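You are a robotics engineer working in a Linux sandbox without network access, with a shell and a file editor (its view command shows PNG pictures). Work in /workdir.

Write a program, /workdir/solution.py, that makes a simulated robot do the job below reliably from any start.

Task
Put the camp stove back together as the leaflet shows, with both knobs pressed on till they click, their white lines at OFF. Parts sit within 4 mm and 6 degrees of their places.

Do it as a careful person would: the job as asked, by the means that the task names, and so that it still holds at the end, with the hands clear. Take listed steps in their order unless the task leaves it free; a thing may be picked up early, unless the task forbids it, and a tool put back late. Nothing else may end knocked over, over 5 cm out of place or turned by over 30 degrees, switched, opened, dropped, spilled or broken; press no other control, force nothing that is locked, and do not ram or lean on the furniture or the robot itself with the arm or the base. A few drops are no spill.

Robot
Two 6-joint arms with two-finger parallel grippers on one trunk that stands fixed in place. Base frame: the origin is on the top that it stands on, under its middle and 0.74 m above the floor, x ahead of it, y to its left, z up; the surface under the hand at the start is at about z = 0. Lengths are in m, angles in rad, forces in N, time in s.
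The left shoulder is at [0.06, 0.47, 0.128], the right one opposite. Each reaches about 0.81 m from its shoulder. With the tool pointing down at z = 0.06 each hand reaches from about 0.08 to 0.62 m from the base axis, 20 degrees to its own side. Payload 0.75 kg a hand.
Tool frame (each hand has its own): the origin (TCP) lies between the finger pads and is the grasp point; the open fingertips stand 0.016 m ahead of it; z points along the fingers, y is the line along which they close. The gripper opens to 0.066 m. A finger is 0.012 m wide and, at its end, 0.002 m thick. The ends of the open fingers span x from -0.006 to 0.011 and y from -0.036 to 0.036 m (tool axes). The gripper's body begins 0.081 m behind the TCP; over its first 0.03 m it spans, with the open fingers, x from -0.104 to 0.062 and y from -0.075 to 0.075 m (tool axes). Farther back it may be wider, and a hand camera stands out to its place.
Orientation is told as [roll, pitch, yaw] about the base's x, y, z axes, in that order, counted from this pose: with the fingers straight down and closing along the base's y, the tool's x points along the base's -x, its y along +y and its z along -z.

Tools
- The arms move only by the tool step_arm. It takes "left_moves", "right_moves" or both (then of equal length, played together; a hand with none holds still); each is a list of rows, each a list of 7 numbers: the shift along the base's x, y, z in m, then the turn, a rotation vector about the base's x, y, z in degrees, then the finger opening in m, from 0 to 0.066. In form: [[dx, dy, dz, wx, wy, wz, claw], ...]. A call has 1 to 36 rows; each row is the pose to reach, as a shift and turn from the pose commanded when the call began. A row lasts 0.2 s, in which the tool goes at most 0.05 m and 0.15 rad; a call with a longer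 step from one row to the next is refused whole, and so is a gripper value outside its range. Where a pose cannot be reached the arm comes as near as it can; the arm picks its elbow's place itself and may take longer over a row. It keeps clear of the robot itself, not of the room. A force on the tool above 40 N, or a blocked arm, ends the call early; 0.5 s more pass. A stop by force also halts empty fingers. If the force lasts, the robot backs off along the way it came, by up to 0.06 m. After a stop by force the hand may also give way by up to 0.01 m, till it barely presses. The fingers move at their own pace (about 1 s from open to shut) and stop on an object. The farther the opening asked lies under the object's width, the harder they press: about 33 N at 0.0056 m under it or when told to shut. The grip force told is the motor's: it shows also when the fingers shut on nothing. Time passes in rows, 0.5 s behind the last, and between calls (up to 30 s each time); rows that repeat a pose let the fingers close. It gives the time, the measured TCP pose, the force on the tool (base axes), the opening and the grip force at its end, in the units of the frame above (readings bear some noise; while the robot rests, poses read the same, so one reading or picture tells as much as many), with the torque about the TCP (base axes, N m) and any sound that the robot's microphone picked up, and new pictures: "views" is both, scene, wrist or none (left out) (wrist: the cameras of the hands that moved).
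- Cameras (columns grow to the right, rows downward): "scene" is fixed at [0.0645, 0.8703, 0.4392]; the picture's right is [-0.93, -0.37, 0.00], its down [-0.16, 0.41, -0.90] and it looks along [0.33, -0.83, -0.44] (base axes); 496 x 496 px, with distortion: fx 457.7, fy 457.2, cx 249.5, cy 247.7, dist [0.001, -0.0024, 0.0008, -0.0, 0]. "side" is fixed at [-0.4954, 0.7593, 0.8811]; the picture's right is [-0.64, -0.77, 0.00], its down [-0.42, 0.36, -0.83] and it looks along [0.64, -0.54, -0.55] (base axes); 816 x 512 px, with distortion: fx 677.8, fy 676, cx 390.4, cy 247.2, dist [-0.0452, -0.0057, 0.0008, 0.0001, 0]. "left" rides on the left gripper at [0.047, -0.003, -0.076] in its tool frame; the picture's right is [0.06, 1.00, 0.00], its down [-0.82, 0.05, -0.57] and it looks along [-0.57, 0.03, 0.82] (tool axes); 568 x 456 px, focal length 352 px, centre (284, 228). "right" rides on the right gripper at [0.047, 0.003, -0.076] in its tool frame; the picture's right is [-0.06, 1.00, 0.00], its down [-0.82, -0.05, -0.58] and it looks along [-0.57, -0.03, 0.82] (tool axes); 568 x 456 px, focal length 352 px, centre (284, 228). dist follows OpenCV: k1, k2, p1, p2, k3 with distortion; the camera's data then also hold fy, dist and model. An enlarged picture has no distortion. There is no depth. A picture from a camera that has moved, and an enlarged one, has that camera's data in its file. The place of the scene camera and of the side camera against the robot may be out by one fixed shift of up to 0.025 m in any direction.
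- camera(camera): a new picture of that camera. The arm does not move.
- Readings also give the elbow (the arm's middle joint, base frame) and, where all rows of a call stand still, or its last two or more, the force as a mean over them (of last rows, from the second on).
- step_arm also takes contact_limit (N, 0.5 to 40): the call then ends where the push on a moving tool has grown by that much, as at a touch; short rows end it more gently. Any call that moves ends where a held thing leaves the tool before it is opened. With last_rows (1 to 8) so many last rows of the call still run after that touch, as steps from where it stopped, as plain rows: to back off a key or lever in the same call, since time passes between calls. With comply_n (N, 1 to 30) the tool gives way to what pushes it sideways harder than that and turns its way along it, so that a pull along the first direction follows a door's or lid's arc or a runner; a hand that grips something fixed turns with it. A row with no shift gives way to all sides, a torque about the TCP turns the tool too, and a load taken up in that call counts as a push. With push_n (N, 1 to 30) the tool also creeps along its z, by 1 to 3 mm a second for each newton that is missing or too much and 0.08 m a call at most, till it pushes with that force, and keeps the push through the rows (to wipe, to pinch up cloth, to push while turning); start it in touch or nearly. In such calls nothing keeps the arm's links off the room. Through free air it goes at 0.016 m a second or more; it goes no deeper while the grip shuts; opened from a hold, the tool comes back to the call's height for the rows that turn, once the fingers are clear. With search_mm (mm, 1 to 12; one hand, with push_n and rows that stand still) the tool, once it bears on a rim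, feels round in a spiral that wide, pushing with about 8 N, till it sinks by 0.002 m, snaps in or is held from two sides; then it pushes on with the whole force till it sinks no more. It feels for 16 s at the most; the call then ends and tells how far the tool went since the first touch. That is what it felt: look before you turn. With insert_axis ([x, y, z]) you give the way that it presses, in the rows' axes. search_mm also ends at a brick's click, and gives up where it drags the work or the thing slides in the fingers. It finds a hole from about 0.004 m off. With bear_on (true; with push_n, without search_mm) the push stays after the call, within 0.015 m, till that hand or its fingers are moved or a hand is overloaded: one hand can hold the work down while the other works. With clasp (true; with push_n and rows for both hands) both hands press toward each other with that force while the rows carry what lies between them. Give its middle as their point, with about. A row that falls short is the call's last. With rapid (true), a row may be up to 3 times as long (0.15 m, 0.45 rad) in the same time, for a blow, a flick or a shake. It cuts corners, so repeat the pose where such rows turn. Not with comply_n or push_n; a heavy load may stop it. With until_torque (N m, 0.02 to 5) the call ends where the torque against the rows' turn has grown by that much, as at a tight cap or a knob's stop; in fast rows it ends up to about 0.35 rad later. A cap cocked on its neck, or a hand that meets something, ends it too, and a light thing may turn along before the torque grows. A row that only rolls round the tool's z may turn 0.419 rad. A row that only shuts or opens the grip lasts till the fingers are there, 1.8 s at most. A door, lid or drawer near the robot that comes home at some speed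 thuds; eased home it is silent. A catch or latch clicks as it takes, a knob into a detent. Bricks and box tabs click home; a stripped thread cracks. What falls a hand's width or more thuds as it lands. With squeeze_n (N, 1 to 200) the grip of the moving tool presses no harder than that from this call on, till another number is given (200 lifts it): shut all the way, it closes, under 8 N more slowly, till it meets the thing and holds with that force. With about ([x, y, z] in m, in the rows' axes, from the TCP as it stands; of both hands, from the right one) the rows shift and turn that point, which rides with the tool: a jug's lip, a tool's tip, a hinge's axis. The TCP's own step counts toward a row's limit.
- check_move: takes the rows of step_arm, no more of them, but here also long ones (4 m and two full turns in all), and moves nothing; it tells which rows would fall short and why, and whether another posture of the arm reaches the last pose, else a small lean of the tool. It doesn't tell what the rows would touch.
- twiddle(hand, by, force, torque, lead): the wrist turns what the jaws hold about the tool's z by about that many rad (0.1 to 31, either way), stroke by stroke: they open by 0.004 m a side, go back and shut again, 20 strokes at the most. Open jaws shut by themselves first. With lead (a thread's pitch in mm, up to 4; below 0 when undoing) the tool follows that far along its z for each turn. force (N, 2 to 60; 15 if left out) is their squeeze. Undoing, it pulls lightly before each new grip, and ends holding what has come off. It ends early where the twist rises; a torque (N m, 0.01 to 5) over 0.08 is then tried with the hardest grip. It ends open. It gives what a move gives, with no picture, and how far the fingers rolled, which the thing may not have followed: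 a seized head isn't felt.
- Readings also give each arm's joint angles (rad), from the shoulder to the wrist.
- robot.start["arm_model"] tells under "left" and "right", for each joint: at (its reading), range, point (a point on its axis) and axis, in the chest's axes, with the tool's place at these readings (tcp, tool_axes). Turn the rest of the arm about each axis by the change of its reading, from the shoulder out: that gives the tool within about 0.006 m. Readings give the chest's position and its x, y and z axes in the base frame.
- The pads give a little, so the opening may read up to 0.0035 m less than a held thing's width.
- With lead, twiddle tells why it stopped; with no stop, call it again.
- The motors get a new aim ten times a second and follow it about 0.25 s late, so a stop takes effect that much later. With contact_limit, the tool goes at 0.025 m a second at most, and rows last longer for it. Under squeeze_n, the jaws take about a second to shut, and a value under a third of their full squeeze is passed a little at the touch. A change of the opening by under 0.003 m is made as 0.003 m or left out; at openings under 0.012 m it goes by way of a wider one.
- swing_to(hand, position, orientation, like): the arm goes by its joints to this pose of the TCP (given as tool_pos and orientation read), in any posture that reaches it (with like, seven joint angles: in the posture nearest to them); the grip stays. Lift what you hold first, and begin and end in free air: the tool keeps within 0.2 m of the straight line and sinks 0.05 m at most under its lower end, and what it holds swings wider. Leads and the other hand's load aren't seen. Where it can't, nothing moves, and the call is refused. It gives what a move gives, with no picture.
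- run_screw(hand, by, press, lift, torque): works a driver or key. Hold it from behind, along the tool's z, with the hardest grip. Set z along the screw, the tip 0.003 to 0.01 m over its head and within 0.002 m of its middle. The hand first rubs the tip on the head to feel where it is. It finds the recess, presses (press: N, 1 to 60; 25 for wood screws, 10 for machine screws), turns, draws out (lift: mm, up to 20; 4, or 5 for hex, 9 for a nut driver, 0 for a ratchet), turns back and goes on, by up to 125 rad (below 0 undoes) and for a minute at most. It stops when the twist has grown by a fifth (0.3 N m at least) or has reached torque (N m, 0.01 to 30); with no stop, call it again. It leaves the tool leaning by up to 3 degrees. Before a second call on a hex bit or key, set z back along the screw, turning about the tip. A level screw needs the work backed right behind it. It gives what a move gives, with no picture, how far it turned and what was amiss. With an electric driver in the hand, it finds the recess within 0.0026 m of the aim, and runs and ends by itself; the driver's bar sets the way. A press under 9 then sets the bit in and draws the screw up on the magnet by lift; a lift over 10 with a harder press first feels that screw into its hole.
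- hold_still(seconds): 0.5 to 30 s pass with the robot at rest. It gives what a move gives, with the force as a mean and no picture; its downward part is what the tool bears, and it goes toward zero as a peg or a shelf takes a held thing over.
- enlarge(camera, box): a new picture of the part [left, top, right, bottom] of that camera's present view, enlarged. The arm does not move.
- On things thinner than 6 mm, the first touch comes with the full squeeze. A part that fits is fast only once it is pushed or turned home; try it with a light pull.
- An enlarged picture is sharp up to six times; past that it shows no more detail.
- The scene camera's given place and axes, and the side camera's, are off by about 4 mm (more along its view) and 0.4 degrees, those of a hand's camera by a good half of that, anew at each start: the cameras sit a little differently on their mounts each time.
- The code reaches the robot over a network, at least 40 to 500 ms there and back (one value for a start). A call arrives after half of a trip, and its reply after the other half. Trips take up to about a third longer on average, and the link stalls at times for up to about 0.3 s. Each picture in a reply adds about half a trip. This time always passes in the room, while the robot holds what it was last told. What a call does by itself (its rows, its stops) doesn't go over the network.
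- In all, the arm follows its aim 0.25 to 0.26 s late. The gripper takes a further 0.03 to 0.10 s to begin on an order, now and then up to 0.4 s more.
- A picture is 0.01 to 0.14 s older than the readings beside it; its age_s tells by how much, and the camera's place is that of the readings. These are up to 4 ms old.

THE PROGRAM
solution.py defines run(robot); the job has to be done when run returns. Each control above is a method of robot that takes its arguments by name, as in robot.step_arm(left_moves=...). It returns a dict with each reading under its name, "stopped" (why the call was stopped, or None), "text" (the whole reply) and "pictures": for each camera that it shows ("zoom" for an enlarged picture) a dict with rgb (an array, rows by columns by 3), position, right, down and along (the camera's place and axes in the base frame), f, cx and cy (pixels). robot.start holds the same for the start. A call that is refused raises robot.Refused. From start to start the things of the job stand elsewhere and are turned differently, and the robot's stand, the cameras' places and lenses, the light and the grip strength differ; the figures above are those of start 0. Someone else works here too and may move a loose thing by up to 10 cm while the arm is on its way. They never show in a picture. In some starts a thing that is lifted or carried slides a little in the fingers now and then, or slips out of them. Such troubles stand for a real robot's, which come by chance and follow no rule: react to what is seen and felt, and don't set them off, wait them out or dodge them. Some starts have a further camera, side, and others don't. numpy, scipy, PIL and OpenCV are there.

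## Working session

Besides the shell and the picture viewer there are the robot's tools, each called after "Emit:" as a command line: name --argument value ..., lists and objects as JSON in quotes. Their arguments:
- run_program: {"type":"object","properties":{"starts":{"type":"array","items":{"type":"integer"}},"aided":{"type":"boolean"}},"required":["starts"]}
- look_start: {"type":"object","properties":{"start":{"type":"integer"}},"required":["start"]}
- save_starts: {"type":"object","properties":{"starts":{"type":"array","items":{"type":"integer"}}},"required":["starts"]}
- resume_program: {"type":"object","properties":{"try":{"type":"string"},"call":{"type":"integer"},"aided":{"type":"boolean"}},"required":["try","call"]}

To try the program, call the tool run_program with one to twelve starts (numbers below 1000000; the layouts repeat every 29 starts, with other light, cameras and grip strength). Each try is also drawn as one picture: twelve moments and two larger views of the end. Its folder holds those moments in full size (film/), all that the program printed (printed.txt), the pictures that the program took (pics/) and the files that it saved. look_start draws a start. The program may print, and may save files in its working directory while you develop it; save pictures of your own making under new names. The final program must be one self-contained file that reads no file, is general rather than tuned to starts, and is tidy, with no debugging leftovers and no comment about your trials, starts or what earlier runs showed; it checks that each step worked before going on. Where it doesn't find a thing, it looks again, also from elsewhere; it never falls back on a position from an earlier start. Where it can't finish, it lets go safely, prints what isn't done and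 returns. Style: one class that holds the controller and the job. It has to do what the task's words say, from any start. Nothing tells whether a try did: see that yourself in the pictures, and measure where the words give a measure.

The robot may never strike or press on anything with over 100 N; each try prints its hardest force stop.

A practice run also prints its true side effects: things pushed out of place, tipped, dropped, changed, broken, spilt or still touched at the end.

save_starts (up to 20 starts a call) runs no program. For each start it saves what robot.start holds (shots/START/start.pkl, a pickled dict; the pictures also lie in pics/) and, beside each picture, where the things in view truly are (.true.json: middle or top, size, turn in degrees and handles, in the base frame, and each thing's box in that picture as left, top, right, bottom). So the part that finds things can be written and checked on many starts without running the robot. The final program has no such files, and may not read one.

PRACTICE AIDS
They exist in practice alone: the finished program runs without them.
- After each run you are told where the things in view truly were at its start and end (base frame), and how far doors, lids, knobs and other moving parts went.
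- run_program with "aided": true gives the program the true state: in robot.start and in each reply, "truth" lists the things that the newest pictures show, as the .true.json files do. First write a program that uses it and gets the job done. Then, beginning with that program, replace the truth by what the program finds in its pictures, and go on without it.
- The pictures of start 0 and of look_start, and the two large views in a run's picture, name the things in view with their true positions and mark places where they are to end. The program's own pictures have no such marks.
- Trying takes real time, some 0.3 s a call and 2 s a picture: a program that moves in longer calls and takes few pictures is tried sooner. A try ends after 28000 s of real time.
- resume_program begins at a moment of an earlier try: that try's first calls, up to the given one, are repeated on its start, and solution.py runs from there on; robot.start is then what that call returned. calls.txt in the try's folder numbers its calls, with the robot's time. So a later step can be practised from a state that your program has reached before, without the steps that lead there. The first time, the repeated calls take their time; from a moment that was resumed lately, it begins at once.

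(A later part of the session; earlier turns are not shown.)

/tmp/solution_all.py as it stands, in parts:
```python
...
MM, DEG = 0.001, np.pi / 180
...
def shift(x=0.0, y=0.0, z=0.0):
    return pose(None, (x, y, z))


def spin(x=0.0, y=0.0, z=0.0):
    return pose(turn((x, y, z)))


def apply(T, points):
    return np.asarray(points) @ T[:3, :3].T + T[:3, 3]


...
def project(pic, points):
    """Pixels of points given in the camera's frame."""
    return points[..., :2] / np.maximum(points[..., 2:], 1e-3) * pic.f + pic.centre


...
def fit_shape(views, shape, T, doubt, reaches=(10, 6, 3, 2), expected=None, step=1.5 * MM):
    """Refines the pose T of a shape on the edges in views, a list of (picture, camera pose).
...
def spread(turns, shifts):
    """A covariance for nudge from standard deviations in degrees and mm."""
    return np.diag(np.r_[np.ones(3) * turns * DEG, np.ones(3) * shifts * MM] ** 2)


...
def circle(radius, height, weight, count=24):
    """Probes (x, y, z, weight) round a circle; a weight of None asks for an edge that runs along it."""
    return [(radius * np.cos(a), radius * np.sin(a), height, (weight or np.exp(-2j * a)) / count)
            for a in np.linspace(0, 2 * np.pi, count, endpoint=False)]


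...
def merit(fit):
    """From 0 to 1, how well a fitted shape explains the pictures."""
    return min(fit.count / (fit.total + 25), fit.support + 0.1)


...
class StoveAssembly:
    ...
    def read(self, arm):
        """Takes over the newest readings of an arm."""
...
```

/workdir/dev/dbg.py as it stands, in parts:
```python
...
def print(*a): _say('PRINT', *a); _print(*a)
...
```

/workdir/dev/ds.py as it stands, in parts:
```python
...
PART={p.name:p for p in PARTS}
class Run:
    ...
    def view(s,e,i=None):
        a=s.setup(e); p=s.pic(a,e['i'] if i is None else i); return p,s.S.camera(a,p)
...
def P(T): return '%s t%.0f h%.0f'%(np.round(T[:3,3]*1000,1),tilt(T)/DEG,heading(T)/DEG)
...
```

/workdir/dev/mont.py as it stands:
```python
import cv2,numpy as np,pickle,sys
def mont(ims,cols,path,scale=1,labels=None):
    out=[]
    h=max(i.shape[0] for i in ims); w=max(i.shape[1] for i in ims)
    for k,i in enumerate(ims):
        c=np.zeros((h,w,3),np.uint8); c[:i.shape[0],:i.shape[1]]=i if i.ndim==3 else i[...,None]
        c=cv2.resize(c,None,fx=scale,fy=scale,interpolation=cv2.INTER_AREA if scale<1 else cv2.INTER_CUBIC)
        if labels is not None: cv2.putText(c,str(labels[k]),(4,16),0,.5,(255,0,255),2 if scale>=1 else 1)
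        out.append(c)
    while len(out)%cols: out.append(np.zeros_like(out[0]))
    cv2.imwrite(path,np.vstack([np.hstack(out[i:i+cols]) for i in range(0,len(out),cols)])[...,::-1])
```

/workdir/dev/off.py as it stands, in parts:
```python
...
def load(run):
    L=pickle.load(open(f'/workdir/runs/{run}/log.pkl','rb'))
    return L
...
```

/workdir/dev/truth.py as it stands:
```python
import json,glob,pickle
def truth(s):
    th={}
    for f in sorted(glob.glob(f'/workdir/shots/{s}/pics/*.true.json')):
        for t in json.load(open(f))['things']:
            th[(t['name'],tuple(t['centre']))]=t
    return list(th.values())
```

```bash
cd /workdir; cat runs/022_start0/trace.txt | grep -v 'search .* False' | cut -c1-220 | sed -n 1,400p
```

```text
#6 t9 calibrate [(3, array([377. , -39.5,   2.8])), (3, array([379.2, -39. ,  -3.6]))]
#16 t23 search left drip ring [280.  280.8   7.7] tilt 1 head 0
#16 t23 search left burner base [216.1 382.6   5.1] tilt 12 head 8
#16 t23 search left flame ring [341.6 408.8   9.4] tilt 2 head -3
#16 t23 search left burner disc [421.9 407.8   7.8] tilt 2 head 1
#16 t23 search left pan support [474.7 277.9   6.3] tilt 0 head -1
#16 t23 search left knob [540.  410.8   7. ] tilt 1 head -85
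#16 t23 search left wind shield [587.9 315.8   6.3] tilt 1 head 89
#16 t23 search right drip ring [ 326.7 -355.9    8.4] tilt 0 head -4
#16 t23 search right burner base [ 105.7 -304.3    3. ] tilt 4 head 4
#16 t23 search right flame ring [ 231.9 -516.6    3.8] tilt 17 head -4
#16 t23 search right burner disc [ 434.3 -497.     9. ] tilt 2 head 3
#16 t23 search right pan support [ 495.9 -370.1    6.9] tilt 1 head -3
#16 t23 search right knob [ 532.7 -530.4    7.7] tilt 4 head -16
#16 t23 search right wind shield [ 608.  -416.3    3.1] tilt 0 head 87
#16 t23 plan left drip ring w4 lean -0 pick -30 place -45
#18 t29 inspect [280.2 280.5   6. ] tilt 0 head 0
#18 t29 plan left drip ring w4 lean -0 pick -30 place -45
#20 t32 refit m0.65 [280.4 279.8   6.9] tilt 1 head 0
#25 t36 approach short -2.1 aside 0.9
#29 t43 measure_held True seen+ m0.66 w3.2 rot[-0.4  0.5  0.6] pos[  2.2 -56.9 -22. ] off rot[-0.3  2.3  0.8] pos[ 4.5  0.3 34.4]
#30 t44 approach short -11.4 aside 2.7
#31 t44 measure_held True seen+ m0.67 w3.2 rot[ 0.2 -0.3  0.5] pos[  2.3 -56.9 -21.9] off rot[ 0.4  1.1 -0.2] pos[-3.   0.1  9.3]
#31 t44 approach short -3.7 aside 3.0
#31 t44 insert FAILED
#33 t46 measure_held True seen+ m0.66 w3.2 rot[-0.4  0.4  0.6] pos[  2.2 -57.  -21.9] off rot[-0.2  1.3 -0.4] pos[-0.9 -0.1 43.4]
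#36 t49 approach short -0.2 aside 0.8
#37 t50 measure_held True seen+ m0.68 w3.2 rot[ 0.2 -0.5  0.6] pos[  2.3 -57.  -21.8] off rot[ 0.9 -1.   0.1] pos[ 0.  -1.1 19.9]
#42 t54 approach short 0.9 aside 1.0
#46 t57 measure_held True seen+ m0.66 w3.2 rot[-0.8 -0.1  0.5] pos[  1.6 -57.2 -21. ] off rot[-0.7  0.9 -1. ] pos[ 0.7 -0.8  1.2]
#50 placed rot[-2.2  1.9  0.1] pos[-0.8  0.8  2.2] 0.31
#52 t64 search left drip ring [400.2  58.   58.4] tilt 0 head 6
#53 t68 install DONE left drip ring
#53 t68 plan right drip ring w4 lean -0 pick 11 place 30
#55 t71 inspect [ 327.6 -355.2    7. ] tilt 3 head -4
#55 t71 plan right drip ring w4 lean -0 pick 11 place 30
#57 t74 refit m0.64 [ 327.8 -355.4    8.1] tilt 2 head -4
#61 t77 approach short -0.2 aside 0.7
#65 t84 measure_held True seen+ m0.75 w2.9 rot[ 0.5  0.8 -0.4] pos[ -5.5  56.8 -22.9] off rot[-0.1  1.9 -0.3] pos[-3.5 -6.  37.6]
#68 t87 approach short 0.8 aside 0.3
#69 t88 measure_held True seen+ m0.68 w2.9 rot[ 0.5  0.7 -0.4] pos[ -5.5  56.8 -22.9] off rot[-0.  -0.3 -0. ] pos[-0.  -0.3 20.3]
#72 t90 approach short 0.2 aside 0.6
#76 t93 sight_stove right no: n 18/29
#76 t93 measure_held True seen- m0.34 w2.9 rot[ 0.3 -0.  -0.4] pos[ -5.8  56.8 -21.5] off rot[-0.1 -1.  -0. ] pos[-0.3  0.3  1.7]
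#80 placed rot[-0.1  1.8 -0.1] pos[ 0.7  1.  -1.3] 0.6
#81 t100 install DONE right drip ring
#81 t100 plan left burner base w48 lean 10 pick -22 place -135
#83 t103 inspect [216.6 381.6   3.5] tilt 14 head 10
#83 t103 plan left burner base w48 lean -135 pick -4 place -60 REST tip 75
#85 t107 inspect [216.3 381.4   3.1] tilt 14 head 11
#85 t107 plan left burner base w48 lean -135 pick -4 place -60 REST tip 75
#87 t109 refit m0.86 [216.1 381.2   3.8] tilt 14 head 11
#92 t114 approach short 0.2 aside 0.7
   #95 step_arm None {'left hand out of reach, approached as far as the arm can': "row 27 (row 27: the arm can't take that pose from this posture; short by 0.005 m and 0.07 rad)"}
#95 set_down SETBACK left hand out of reach, approached as far as the arm can
#95 place SETBACK left hand out of reach, approached as far as the arm can
FLIP FAILED left hand out of reach, approached as far as the arm can
#101 t133 approach short 0.1 aside 0.3
#105 t138 plan left burner base w48 lean -135 pick -3 place -60 REST tip 75
#107 t140 inspect [215.1 381.7   3.1] tilt 14 head -0
#107 t140 plan left burner base w48 lean 10 pick -15 place -135
#110 t144 refit m0.70 [215.8 381.4   3.6] tilt 13 head 0
#113 t147 approach short -0.5 aside 0.2
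#117 t154 measure_held True seen+ m0.58 w47.2 rot[-0.4 -9.7 -0.1] pos[ -0.4  -0.  -23.4] off rot[-2.6  1.  -0.5] pos[ 0.9 -0.2 42.3]
#123 t159 approach short -2.5 aside 0.8
#124 t160 measure_held True seen+ m0.69 w47.2 rot[-0.3 -9.7 -0.1] pos[ -0.4  -0.  -23.3] off rot[ 0.7 -0.2 -0.4] pos[ 0.8  0.  19.8]
#134 t169 approach short -1.0 aside 0.7
#139 t173 measure_held True seen+ m0.68 w47.2 rot[-0.4 -9.5 -0.1] pos[ -0.6  -0.1 -23.1] off rot[-0.2  0.2 -0. ] pos[ 0.3  0.9 -1.1]
#143 placed rot[-1.4  1.5 -0.2] pos[-0.3  0.3 -1.1] 0.68
#144 t181 install DONE left burner base
#144 t181 plan right burner base w48 lean 10 pick 79 place 45
#146 t184 inspect [ 105.3 -303.1   -1. ] tilt 0 head 1
#146 t184 plan right burner base w48 lean -135 pick 76 place 60 REST tip 75
#148 t187 inspect [ 105.1 -303.5   -1.9] tilt 1 head 2
#148 t187 plan right burner base w48 lean -135 pick 62 place 60 REST tip 75
#150 t190 refit m0.71 [ 105.1 -303.2   -1.6] tilt 0 head 5
#155 t195 approach short -0.3 aside 1.0
#163 t206 approach short -2.1 aside 0.7
#168 FLIPPIC right burner base
#170 FLIPPIC right burner base
#172 FLIPPIC right burner base
#174 t220 search right burner base [299.1 -48.1  80.1] tilt 90 head 12
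#174 t220 plan right burner base w48 lean 75 pick 60 place 30 REST tip 45
#176 t225 inspect [298.7 -48.9  81.7] tilt 90 head 12
#176 t225 plan right burner base w48 lean 75 pick 60 place 30 REST tip 45
#178 t227 refit m0.74 [298.7 -49.   82.4] tilt 90 head 16
#186 t234 approach short -1.6 aside 0.8
#196 t245 approach short -1.7 aside 0.8
#201 t252 search right burner base [277.  -89.3  58. ] tilt 1 head 0
#201 t252 plan right burner base w48 lean -0 pick 60 place 45
#203 t255 inspect [276.5 -89.5  58.6] tilt 1 head 0
#203 t255 plan right burner base w48 lean -0 pick 60 place 45
#205 t257 refit m0.73 [276.8 -89.9  58.8] tilt 0 head 0
#208 t260 approach short 0.3 aside 0.8
#212 t265 measure_held True seen+ m0.32 w46.1 rot[ 0.5  2.2 -0.1] pos[ -3.2  -0.  -23.9] off rot[0.5 2.  0.7] pos[-1.8 -1.7 43.7]
#214 t267 approach short -2.8 aside 0.4
#215 t268 measure_held True seen+ m0.32 w46.1 rot[ 1.2  2.1 -0.1] pos[ -3.2   0.1 -23.8] off rot[ 0.5  0.5 -0.2] pos[-0.2  0.7 19. ]
#217 t270 approach short -1.5 aside 0.5
#222 t274 measure_held True seen+ m0.31 w45.9 rot[ 1.7  2.  -0.2] pos[ -3.3   0.1 -23.7] off rot[ 0.3 -1.9 -0.1] pos[ 0.2  0.3 -0. ]
#226 placed rot[-0.2 -0.   0.1] pos[ 0.   0.5 -1.1] 0.77
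#227 t280 install DONE right burner base
#227 t280 plan left flame ring w54 lean -0 pick -18 place -45
#229 t283 inspect [342.1 408.8   8.5] tilt 0 head -1
#229 t283 plan left flame ring w54 lean -135 pick 89 place -60 REST tip 75
#231 t288 inspect [342.1 408.9   8.7] tilt 1 head -2
#231 t288 plan left flame ring w54 lean -135 pick 88 place -60 REST tip 75
#233 t291 refit m0.76 [342.3 408.9   8.7] tilt 1 head 2
#238 t295 approach short 0.3 aside 1.0
#256 t320 approach short 0.9 aside 0.4
#261 FLIPPIC left flame ring
#263 FLIPPIC left flame ring
#265 FLIPPIC left flame ring
#267 t337 search left flame ring [277.5  10.   71.2] tilt 179 head 100
#267 plan SETBACK there is no room to take it
#267 pick SETBACK there is no room to take it
#272 t345 search left flame ring [277.9   9.6  70.8] tilt 179 head 57
#272 plan SETBACK there is no room to take it
#272 pick SETBACK there is no room to take it
#277 t352 search left flame ring [277.5   9.7  70.5] tilt 179 head 57
#277 plan SETBACK there is no room to take it
#277 pick SETBACK there is no room to take it
#282 t358 search left flame ring [277.4   9.7  70.8] tilt 179 head 85
#282 plan SETBACK there is no room to take it
#282 pick SETBACK there is no room to take it
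#285 install SETBACK left flame ring: there is no room to take it
INSTALL FAILED left flame ring: there is no room to take it
#288 t366 plan right flame ring w54 lean 10 pick -3 place 45
#290 t369 inspect [ 232.6 -515.8    3.5] tilt 16 head -1
#290 t369 plan right flame ring w54 lean -120 pick 41 place 60 REST tip 75
#292 t373 inspect [ 232.  -516.3    2.6] tilt 16 head 2
#292 t373 plan right flame ring w54 lean -135 pick 18 place 60 REST tip 75
#295 t377 refit m0.76 [ 232.8 -515.8    3.4] tilt 17 head -1
#301 t382 approach short -0.3 aside 0.3
   #304 step_arm None {'right hand out of reach, approached as far as the arm can': "row 19 (row 19: the arm can't take that pose from this posture; short by 0.017 m and 0.052 rad)"}
#304 set_down SETBACK right hand out of reach, approached as far as the arm can
#304 place SETBACK right hand out of reach, approached as far as the arm can
FLIP FAILED right hand out of reach, approached as far as the arm can
#310 t399 approach short -0.1 aside 0.3
#314 t405 plan right flame ring w54 lean -120 pick 41 place 60 REST tip 75
#316 t408 inspect [ 231.1 -515.9    2.5] tilt 16 head 30
#316 t408 plan right flame ring w54 lean 10 pick 0 place 45
#319 t413 refit m0.84 [ 231.2 -515.8    3.6] tilt 16 head 32
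#322 t416 approach short -0.5 aside 0.8
#326 t422 measure_held True seen+ m0.84 w52.9 rot[ -0.5 -10.5  -0. ] pos[ -1.1  -0.2 -25. ] off rot[-0.8  0.6 -0.4] pos[-0.7 -1.7 36.3]
#329 t425 approach short -4.4 aside 0.7
#330 t426 measure_held True seen+ m0.81 w52.9 rot[ -0.2 -10.6  -0. ] pos[ -1.   -0.1 -25.1] off rot[0.6 1.1 0.3] pos[ 0.3  0.6 11.5]
#331 t427 approach short -2.6 aside 2.4
#331 t427 insert FAILED
#333 t428 measure_held True seen+ m0.87 w52.9 rot[ -0.4 -10.4  -0. ] pos[ -1.1  -0.2 -25. ] off rot[-0.6  0.1 -0.2] pos[ 1.9 -2.6 40.6]
#336 t431 approach short -0.5 aside 1.0
#337 t432 measure_held True seen+ m0.84 w52.9 rot[ -0.2 -10.4  -0. ] pos[ -1.1  -0.1 -25.1] off rot[0.3 0.3 0. ] pos[-0.5  0.7 14.9]
#340 t434 approach short 0.4 aside 0.4
#343 t437 measure_held True seen+ m0.76 w52.9 rot[ -0.2 -10.9  -0. ] pos[ -0.9  -0.2 -25.1] off rot[-0.1 -1.1  0.1] pos[-0.4 -0.3 -0.7]
#347 placed rot[-0.5  0.2  0.3] pos[-0.7 -0.3 -1.6] 0.75
#348 t443 install DONE right flame ring
#348 t443 plan left burner disc w57 lean -0 pick -59 place -45
#350 t446 inspect [422.2 407.3   8.7] tilt 1 head 1
#350 t446 plan left burner disc w57 lean -135 pick 46 place -60 REST tip 75
#352 t451 inspect [422.1 407.6   8.5] tilt 1 head 1
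#352 t451 plan left burner disc w57 lean -135 pick 76 place -60 REST tip 75
#355 t456 refit m0.79 [422.  407.4   8.8] tilt 1 head 1
#361 t460 approach short -0.5 aside 0.1
   #364 step_arm None {'left hand out of reach, approached as far as the arm can': "row 33 (row 33: the arm can't take that pose from this posture; short by 0.005 m and 0.035 rad)"}
#364 set_down SETBACK left hand out of reach, approached as far as the arm can
#364 place SETBACK left hand out of reach, approached as far as the arm can
FLIP FAILED left hand out of reach, approached as far as the arm can
#371 t482 approach short 0.5 aside 0.8
#375 t487 plan left burner disc w57 lean -135 pick 76 place -60 REST tip 75
#377 t489 inspect [422.4 407.5   8.3] tilt 1 head 88
#377 t489 plan left burner disc w57 lean -0 pick -62 place -45
#380 t496 refit m0.65 [422.9 407.5   8.9] tilt 1 head 88
#384 t499 approach short -0.5 aside 0.8
#388 t508 measure_held True seen+ m0.68 w55.4 rot[-0.3  0.2 -0. ] pos[ -2.5  -0.  -22.8] off rot[ 0.5  0.4 -0.2] pos[ 2.6 -1.6 37.8]
#393 t512 approach short 0.9 aside 0.7
#394 t512 measure_held True seen+ m0.73 w55.3 rot[-0.4  0.2 -0. ] pos[ -2.5  -0.1 -22.7] off rot[ 0.2 -0.1  0.3] pos[-0.4  0.5 17.3]
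#398 t516 approach short -0.3 aside 0.9
#401 t518 measure_held True seen+ m0.71 w55.3 rot[-0.6  0.7 -0. ] pos[ -2.6  -0.1 -23. ] off rot[-0.6  0.2 -0.1] pos[ 0.2  0.3 -0. ]
#405 placed rot[-4.2  1.4  5.8] pos[-2.3  0.6 -7. ] 0.53
#405 t522 plan left burner disc w57 lean -10 pick -54 place -45
#407 t524 inspect [401.6  59.4  81.6] tilt 0 head -39
#407 t524 plan left burner disc w57 lean -10 pick -24 place -45
#410 t529 refit m0.57 [401.6  59.5  81.8] tilt 0 head -39
#414 t532 approach short -0.7 aside 0.9
#418 t537 measure_held True seen+ m0.67 w55.4 rot[ 0.1 10.1 -0. ] pos[ -4.1   0.  -22.8] off rot[-0.3  0.5  0.3] pos[ 2.1 -0.2 32.5]
#423 t541 approach short -0.5 aside 0.8
#424 t542 measure_held True seen+ m0.65 w55.4 rot[ 0.2 10.1 -0. ] pos[ -4.2   0.  -22.7] off rot[ 0.5 -0.5  0.1] pos[ 0.3  0.7 15.7]
#430 t547 approach short 1.0 aside 0.5
#435 t551 measure_held True seen+ m0.73 w55.4 rot[ 0.  10.1 -0. ] pos[ -4.1  -0.  -22.9] off rot[-0.2 -1.3 -0.3] pos[ 1.9 -0.5 -2.4]
#439 placed rot[-0.9  0.8  3.7] pos[ 1.1  0.1 -2.8] 0.41
#440 t558 install DONE left burner disc
#440 t558 plan right burner disc w57 lean -0 pick 63 place 45
#442 t561 inspect [ 434.7 -494.9    8.7] tilt 0 head 3
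#442 t561 plan right burner disc w57 lean -135 pick -162 place 60 REST tip 75
#444 t570 inspect [ 434.7 -494.9    8.4] tilt 1 head 3
#444 t570 plan right burner disc w57 lean -135 pick -162 place 60 REST tip 75
#446 t573 refit m0.74 [ 434.6 -495.1    8.4] tilt 1 head 4
#451 t578 approach short -0.4 aside 0.7
#459 t593 approach short 0.7 aside 0.9
#464 FLIPPIC right burner disc
#466 FLIPPIC right burner disc
#468 FLIPPIC right burner disc
#470 t607 search right burner disc [282.4 -86.9  69.9] tilt 170 head -127
#470 plan SETBACK there is no room to take it
#470 pick SETBACK there is no room to take it
#475 t614 search right burner disc [282.7 -86.5  69.4] tilt 169 head -141
#475 plan SETBACK there is no room to take it
#475 pick SETBACK there is no room to take it
#480 t619 search right burner disc [282.5 -86.4  69.4] tilt 169 head -135
#480 plan SETBACK there is no room to take it
#480 pick SETBACK there is no room to take it
#485 t625 search right burner disc [282.8 -86.5  69.3] tilt 169 head -134
#485 plan SETBACK there is no room to take it
#485 pick SETBACK there is no room to take it
#488 install SETBACK right burner disc: there is no room to take it
INSTALL FAILED right burner disc: there is no room to take it
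#491 t632 plan left pan support w6 lean -10 pick -1 place -90
#493 t634 inspect [475.1 276.4   6.6] tilt 0 head -1
#493 t634 plan left pan support w6 lean -10 pick -1 place -90
#495 t637 refit m0.59 [472.2 276.1   5.9] tilt 3 head -1
#499 t640 approach short -1.1 aside 0.4
#503 t648 measure_held True seen+ m0.79 w5.4 rot[-0.3  6.1  0. ] pos[  5.8  -0.3 -72.7] off rot[-3.7 -2.6  0. ] pos[ 6.4 -1.6 50.7]
#507 t651 approach short -1.1 aside 0.7
#508 t652 measure_held True seen- m0.74 w5.4 rot[-0.2  6.1  0.1] pos[  5.8  -0.3 -72.7] off rot[ 0.3 -0.1  0.3] pos[-0.6 -0.  15. ]
#511 t655 approach short 0.8 aside 0.5
#514 t657 measure_held True seen- m0.73 w5.4 rot[-0.3  6.   0.1] pos[  5.8  -0.3 -72.7] off rot[ 0.4 -0.5  0. ] pos[-0.  -0.5  0. ]
#518 placed rot[-0.1 -0.1  0. ] pos[-0.6 -0.9 -1.5] 0.78
#519 t664 install DONE left pan support
#519 t664 plan right pan support w6 lean -0 pick -3 place 0
#521 t668 inspect [ 495.7 -367.2    6.2] tilt 0 head -3
#521 t668 plan right pan support w6 lean -0 pick -3 place 0
#523 t670 refit m0.83 [ 495.8 -367.3    6.1] tilt 0 head -3
#527 t673 approach short -0.2 aside 0.8
#531 t679 measure_held True seen+ m0.80 w5.6 rot[-0.1 -0.1  0. ] pos[-18.9  -0.2 -72.5] off rot[-0.9 -0.5 -0.3] pos[-2.  -1.4 61. ]
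#535 t682 approach short -6.4 aside 1.0
#536 t683 measure_held True seen+ m0.81 w5.6 rot[-0.1 -0.   0.1] pos[-18.9  -0.2 -72.4] off rot[-0.2  0.1  0.3] pos[-0.8  0.2  9.8]
#536 t683 approach short 0.8 aside 0.8
#540 t687 measure_held True seen+ m0.79 w5.6 rot[-0.1  0.1  0.1] pos[-19.   -0.2 -72.4] off rot[0.1 0.1 0.2] pos[-0.2 -0.1 -1.3]
#544 placed rot[0.1 0.  0.2] pos[-0.1 -0.  -1.3] 0.77
#545 t693 install DONE right pan support
#545 t693 plan left knob w36 lean -0 pick -25 place -90 REST tip 0
#547 t696 inspect [540.3 409.5   7.8] tilt 1 head -86
#547 t696 plan left knob w36 lean -135 pick 93 place -60 REST tip 75
#549 t702 inspect [540.  409.2   7.4] tilt 0 head -87
#549 t702 plan left knob w36 lean -135 pick 93 place -60 REST tip 75
#551 t706 refit m0.77 [540.6 409.7   7.7] tilt 0 head -87
#556 t710 approach short 0.1 aside 0.5
#557 pick SETBACK the fingers missed it
FLIP FAILED the fingers missed it
#561 t716 plan left knob w36 lean -135 pick 93 place -60 REST tip 75
#563 t719 inspect [540.8 394.8  20.2] tilt 180 head 125
#563 t719 plan left knob w36 lean -135 pick 108 place -60 REST tip 75
#565 t723 refit m0.67 [541.1 394.9  21. ] tilt 179 head -132
#565 t723 approach short -2.6 aside 41.1
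#565 pick SETBACK the fingers were blocked
#569 t728 plan left knob w36 lean -135 pick 99 place -60 REST tip 75
#571 t731 inspect [540.7 394.6   7.4] tilt 0 head -86
#571 t731 plan left knob w36 lean -15 pick 4 place -30 REST tip 0
#574 t738 refit m0.68 [541.1 395.    7.9] tilt 1 head -86
#578 t741 approach short 1.0 aside 0.6
#588 t754 approach short 10.5 aside 1.7
#595 t767 search left knob [278.8  16.9  64.9] tilt 1 head -113
#595 t767 plan left knob w11 lean -0 pick -113 place 0
#597 t773 inspect [275.9  21.8  74.7] tilt 2 head -119
#597 t773 plan left knob w11 lean -0 pick -119 place 0
#599 t776 refit m0.60 [275.7  22.3  76.8] tilt 3 head -118
#604 t780 approach short -0.4 aside 0.6
#608 t787 measure_held True seen+ m0.71 w10.8 rot[ 0.1 -0.5 -0.1] pos[ -3.4   0.  -29.8] off rot[ 2.7 -0.3 -0.2] pos[ 0.  -0.1 57.8]
#619 t796 approach short 0.3 aside 0.3
#620 t797 measure_held True seen+ m0.69 w10.8 rot[-0.  -0.  -0.1] pos[ -3.4  -0.  -30. ] off rot[ 0.3  0.5 -0.1] pos[-0.2 -0.2 22.2]
#635 t809 approach short 1.1 aside 0.3
   #636 step_arm None {'the left tool went since the first touch': [0.0069, 0.0093, -0.0043]}
#636 t826 insert FAILED
#638 t828 measure_held True seen+ m0.74 w10.8 rot[-0.4  3.   0.3] pos[ -4.6  -0.2 -28.9] off rot[4.1 3.9 0.1] pos[10.3 15.2 46.5]
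#646 t834 approach short 0.1 aside 1.0
#647 t835 measure_held True seen+ m0.74 w10.8 rot[-0.3  3.5  0.3] pos[ -4.6  -0.1 -29.6] off rot[ 0.3  0.6 -0.1] pos[-0.5 -0.5 21.1]
#658 t844 approach short 1.8 aside 0.9
   #659 step_arm None {'the left tool went since the first touch': [-0.0107, 0.0005, 0.0008]}
#659 t856 insert FAILED
#661 t858 measure_held True seen+ m0.76 w10.8 rot[-0.5  4.2  0.5] pos[ -4.8  -0.2 -29.7] off rot[4.2 2.  0.3] pos[-8.8  3.5 56.2]
#666 t862 approach short 0.4 aside 0.4
#667 t863 measure_held True seen+ m0.76 w10.8 rot[-0.4  4.9  0.4] pos[ -4.8  -0.1 -30.2] off rot[-0.5  0.3 -0.1] pos[-0.1  0.3 21.9]
#681 t874 approach short 1.7 aside 0.0
   #682 step_arm stopped in row 8 (left hand): it sank and bears again, or is held from two sides; the commanded pose is now the measured one {'the left tool went since the first touch': [0.0004, 0.0061, -0.0043], 'stopp
#682 t886 insert FAILED
#684 t888 measure_held True seen+ m0.77 w10.8 rot[0.1 4.2 0.4] pos[ -4.7   0.1 -30.1] off rot[ 2.4 -2.  -0.2] pos[ 2.3  4.2 59.9]
#689 t892 approach short 0.1 aside 0.5
#690 t893 measure_held True seen+ m0.73 w10.8 rot[-0.2  5.2  0.3] pos[ -4.9  -0.1 -29.9] off rot[ 0.   0.9 -0.3] pos[-0.4 -0.6 22.3]
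#701 t902 approach short 2.0 aside 0.3
   #702 step_arm None {'the left tool went since the first touch': [-0.0105, -0.0004, 0.0005]}
#702 t912 insert FAILED
#703 place SETBACK it would not go into its seat
#713 t925 approach short 0.4 aside 0.4
#717 t929 plan left knob w11 lean -0 pick -118 place 0
#719 t931 inspect [275.3  22.9  59.8] tilt 1 head -118
#719 t931 plan left knob w11 lean -0 pick -118 place 0
#721 t933 refit m0.66 [276.1  23.9  60.3] tilt 2 head -118
#726 t937 approach short -0.5 aside 0.2
#730 t944 measure_held True seen+ m0.72 w10.8 rot[ 0.5 -1.   0.6] pos[ -2.9   0.2 -29.9] off rot[ 3.1 -0.8  0.9] pos[-1.2 -0.4 58.8]
#737 t950 approach short -1.7 aside 0.9
#738 t951 measure_held True seen+ m0.71 w10.8 rot[ 0.4 -0.5  0.5] pos[ -3.    0.1 -29.7] off rot[ 0.4  0.8 -0. ] pos[-0.9 -0.4 20.7]
#741 t953 approach short -2.5 aside 1.1
   #742 step_arm stopped in row 8 (left hand): it sank and bears again, or is held from two sides; the commanded pose is now the measured one {'the left tool went since the first touch': [0.0004, 0.0002, -0.0012], 'heard
#746 placed rot[0.2 0.3 0.2] pos[ 0.4  0.7 -1. ] 0.78
#746 install SETBACK left knob: it does not sit right
INSTALL FAILED left knob: it does not sit right
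#750 t965 plan right knob w11 lean -0 pick -16 place 0
#752 t968 inspect [ 532.8 -528.2    7.3] tilt 1 head -16
#752 t968 plan right knob w36 lean 120 pick -16 place 120 REST tip 75
#754 t975 inspect [ 534.4 -528.2    6.2] tilt 1 head -16
#754 t975 plan right knob w36 lean 120 pick -46 place 120 REST tip 75
#757 t979 refit m0.67 [ 533.  -528.1    6.6] tilt 1 head -16
#762 t984 approach short -1.1 aside 0.2
   #765 step_arm None {'right hand out of reach, approached as far as the arm can': 'row 27 (row 27: the arm would meet the other arm; short by 0.016 m and 0.105 rad)', 'the right forearm leant on something, up to 6 N': 
#765 set_down SETBACK right hand out of reach, approached as far as the arm can
#765 place SETBACK right hand out of reach, approached as far as the arm can
FLIP FAILED right hand out of reach, approached as far as the arm can
   #766 step_arm None {'the right forearm leant on something, up to 6 N': ''}
#771 t1003 approach short -0.0 aside 0.4
#775 t1009 plan right knob w36 lean 120 pick -17 place 120 REST tip 75
#777 t1012 inspect [ 533.9 -528.7    6.3] tilt 1 head -15
#777 t1012 plan right knob w11 lean -0 pick -15 place 0
#780 t1020 refit m0.73 [ 533.2 -528.5    7. ] tilt 1 head -15
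#785 t1024 approach short -0.9 aside 0.6
#789 t1033 measure_held True seen+ m0.70 w10.8 rot[ 0.   2.9 -0.2] pos[ -2.   -0.1 -29.4] off rot[-0.4  0.9 -0.5] pos[ 5.5 -1.2 61.3]
#793 t1036 approach short -0.3 aside 0.5
#794 t1037 measure_held True seen+ m0.75 w10.8 rot[-0.   3.2 -0.2] pos[ -2.   -0.1 -29.6] off rot[-0.4  0.2 -0.1] pos[-0.2 -0.4 21.4]
#797 t1039 approach short -3.7 aside 0.3
   #798 step_arm stopped in row 8 (right hand): it sank and bears again, or is held from two sides; the commanded pose is now the measured one {'the right tool went since the first touch': [0.0008, -0.0003, -0.0007], 'he
#802 placed rot[-0.1  0.1  0.1] pos[ 0.2 -0.3 -0.5] 0.75
#803 t1049 install DONE right knob
```

```bash
cd /workdir; python dev/mp.py 0.8 022_start0:599,620,647,690,719,738 ; cat dev/mp.py | head -30; python - <<'E'
import pickle
s=pickle.load(open('/workdir/shots/0/start.pkl','rb'))
import numpy as np
np.set_printoptions(precision=3,suppress=True)
for n in('left','right'): print(np.array(s['arm_model'][n]['range']))
E
```

```text
"""mp.py SCALE run:call[:cam] ... -> /tmp/a.png"""
import sys,pickle,cv2,numpy as np
sys.path.insert(0,'/workdir/dev')
from mont import mont
scale=float(sys.argv[1]); ims=[];lab=[];C={}
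for a in sys.argv[2:]:
    run,calls=a.split(':')
    L=C.setdefault(run,None) or pickle.load(open(f'/workdir/runs/{run}/log.pkl','rb')); C[run]=L
    for i in calls.split(','):
        for c,p in L[int(i)][2].get('pictures',{}).items():
            ims.append((255*(cv2.imdecode(p['rgb'],1)/255)**.8).astype(np.uint8)); lab.append(f'{run[9:]} {i} {c}')
mont(ims,min(len(ims),int(1750/(568*scale))),'/tmp/a.png',scale,lab)
[[-3.054  3.054]
 [-1.815  1.222]
 [ 0.     0.   ]
 [ 0.035  3.107]
 [-3.054  3.054]
 [-1.833  2.199]
 [-3.054  3.054]]
[[-3.054  3.054]
 [-1.815  1.222]
 [ 0.     0.   ]
 [ 0.035  3.107]
 [-3.054  3.054]
 [-1.833  2.199]
 [-3.054  3.054]]
```

View /tmp/a.png

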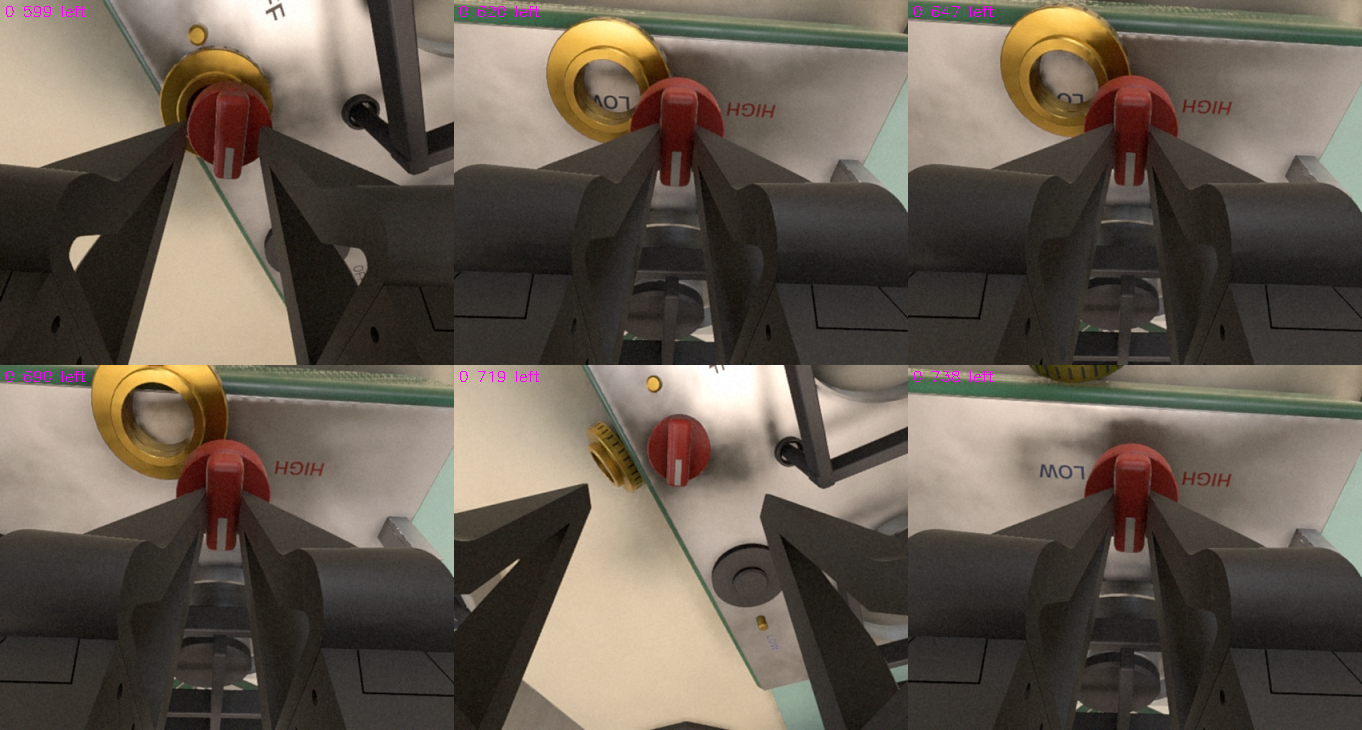

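```bash
cd /workdir; cat dev/off.py; cat > dev/t/f7.py <<'E'
exec(open('/workdir/dev/ds.py').read())
ims=[];lab=[]
for run,arm,name,calls,xy in (('022_start0','left','flame ring',(263,265),(277.5,10)),('022_start0','right','burner disc',(466,468),(282.4,-86.9)),('022_start2','left','burner disc',(358,360),(307.2,2.4))):
    R=Run(run); part=PART[name]
    for i in calls:
        v=R.view(R.looks[i,arm]); T=shift(xy[0]*MM,xy[1]*MM,.059+part.height)@spin(x=np.pi)
        f=fit_shape([v],part.shape,T,spread(1,(6,6,.3)),(18,12,5,3,2))
        u,w=project(v[0],apply(inv(v[1])@f.T,(0,0,part.height/2))).round().astype(int)
        im=(255*(np.clip(v[0].smooth,0,255)/255)**.55).astype(np.uint8)[...,::-1]
        im=np.pad(im,((200,200),(200,200),(0,0)))[w+200-72:w+200+72,u+200-72:u+200+72]
        im=cv2.resize(im,None,fx=4,fy=4,interpolation=cv2.INTER_CUBIC)
        for _,_,e in f.edges:
            for p in project(v[0],apply(inv(v[1])@f.T,e.P))[::3]:
                cv2.circle(im,tuple(((p-(u-72,w-72)+.5)*4-.5).round().astype(int).tolist()),1,(255,0,255),-1)
        print(run,i,name,P(f.T),'m%.2f'%merit(f))
        ims.append(im); lab.append('%s %d'%(run[9:],i))
mont(ims,3,'/tmp/a.png',1,lab)
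E
python dev/t/f7.py
```

```text
import sys,pickle,time,glob,json,os
sys.path.insert(0,'/workdir/dev')
from mont import mont
from truth import truth
src=''.join(open(f).read() for f in sorted(glob.glob('/workdir/src/p*.py')))
exec(compile(src,'solution_all','exec'),globals())
open('/tmp/solution_all.py','w').write(src)
import linecache; linecache.cache['solution_all']=(len(src),None,src.splitlines(True),'solution_all')
np.set_printoptions(suppress=True,linewidth=220,precision=2)
def draw(pic,fit,im=None,gamma=.8):
    if im is None: im=(255*(np.clip(pic.smooth,0,255)/255)**gamma).astype(np.uint8)
    for p,w,e in fit.edges:
        if p.smooth is not pic.smooth: continue
        for (u,v),wt,er in zip(project(p,apply(w@fit.T,e.P)).round().astype(int),e.weight,e.error):
            if 0<=u<im.shape[1] and 0<=v<im.shape[0]: im[v,u]=(0,255,0) if wt>.3 and abs(er)<1 else (255,0,255)
    return im
KIND={'steel drip ring':'drip ring','grey burner base':'burner base','brass flame ring':'flame ring','black burner disc':'burner disc','black pan support':'pan support','red gas knob':'knob','green wind shield':'wind shield'}
def survey_data(s):
    L=pickle.load(open(f'/workdir/runs/008_start{s}/log.pkl','rb'))
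    S=StoveAssembly(Rec(start=L[0][1])); tr=truth(s%29); st=[t for t in tr if 'camp stove' in t['name']][0]
    out=[]
    for arm in S.arms:
        S.reply=L[0][1]; S.locate_camera(arm); pics=[]
        for tag,r in L:
            S.reply=r; S.read(arm); pics.append(S.picture(arm))
        ok=S.find_stove(arm,pics[1]); oks=[S.sight_stove(arm,pics[k]) for k in(0,2,5)]
        W=stove_pose(arm.state)@shift(-st['centre'][0]-.002,-st['centre'][1],-.06)
        parts={KIND[t['name']]:Rec(c=apply(W,t['centre']),t=t) for t in tr if t['name'] in KIND and (t['centre'][1]-st['centre'][1])*arm.side>0}
        out.append((S,arm,pics,parts,[ok]+oks))
    return out
STARTS=[2,4,5,6,7,9,13,15,18,22,25,28]
def load(run):
    L=pickle.load(open(f'/workdir/runs/{run}/log.pkl','rb'))
    return L
def dec(r):
    r=dict(r)
    if 'pictures' in r: r['pictures']={c:{**p,'rgb':cv2.imdecode(p['rgb'],1)} for c,p in r['pictures'].items()}
    return r
class Replay:
    class Refused(Exception): pass
    def __init__(s,L): s.L=L; s.i=0; s.start=dec(L[0][2])
    def __getattr__(s,name):
        def call(**k):
            s.i+=1
            if s.i>=len(s.L) or s.L[s.i][0]!=name: raise StopIteration(s.i)
            if 'refused' in s.L[s.i][2]: raise s.Refused(s.L[s.i][2]['refused'])
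            return dec(s.L[s.i][2])
        return call
def replay(run,hooks={},own=True):
    """hooks: method name -> f(S,i,orig,*args)"""
    if own:
        text=open(f'/workdir/runs/{run}/solution.py').read().split('# ======== development only')[0]; G={}; exec(compile(text,run,'exec'),G)
    else: G={}; exec(compile(src,'solution_all','exec'),G)
    G['print']=lambda *a,**k:None
    R=Replay(load(run)); C=G['StoveAssembly']
    for n,h in hooks.items():
        def mk(f,h): return lambda S,*a,**k: h(S,R.i,lambda:f(S,*a,**k),*a,**k)
        setattr(C,n,mk(getattr(C,n),h))
    S=C(R)
    try: S.run()
    except StopIteration as e: print('replay ended at',e)
    return S
022_start0 263 flame ring [277.   11.4  75.7] t179 h-2 m0.63
022_start0 265 flame ring [276.7  11.2  75.6] t179 h26 m0.57
022_start0 466 burner disc [283.3 -85.7  73.9] t179 h-78 m0.73
022_start0 468 burner disc [282.6 -86.1  73.6] t178 h-35 m0.67
022_start2 358 burner disc [308.7  -0.9  73.7] t179 h47 m0.60
022_start2 360 burner disc [308.9  -0.8  73.8] t179 h28 m0.64
```

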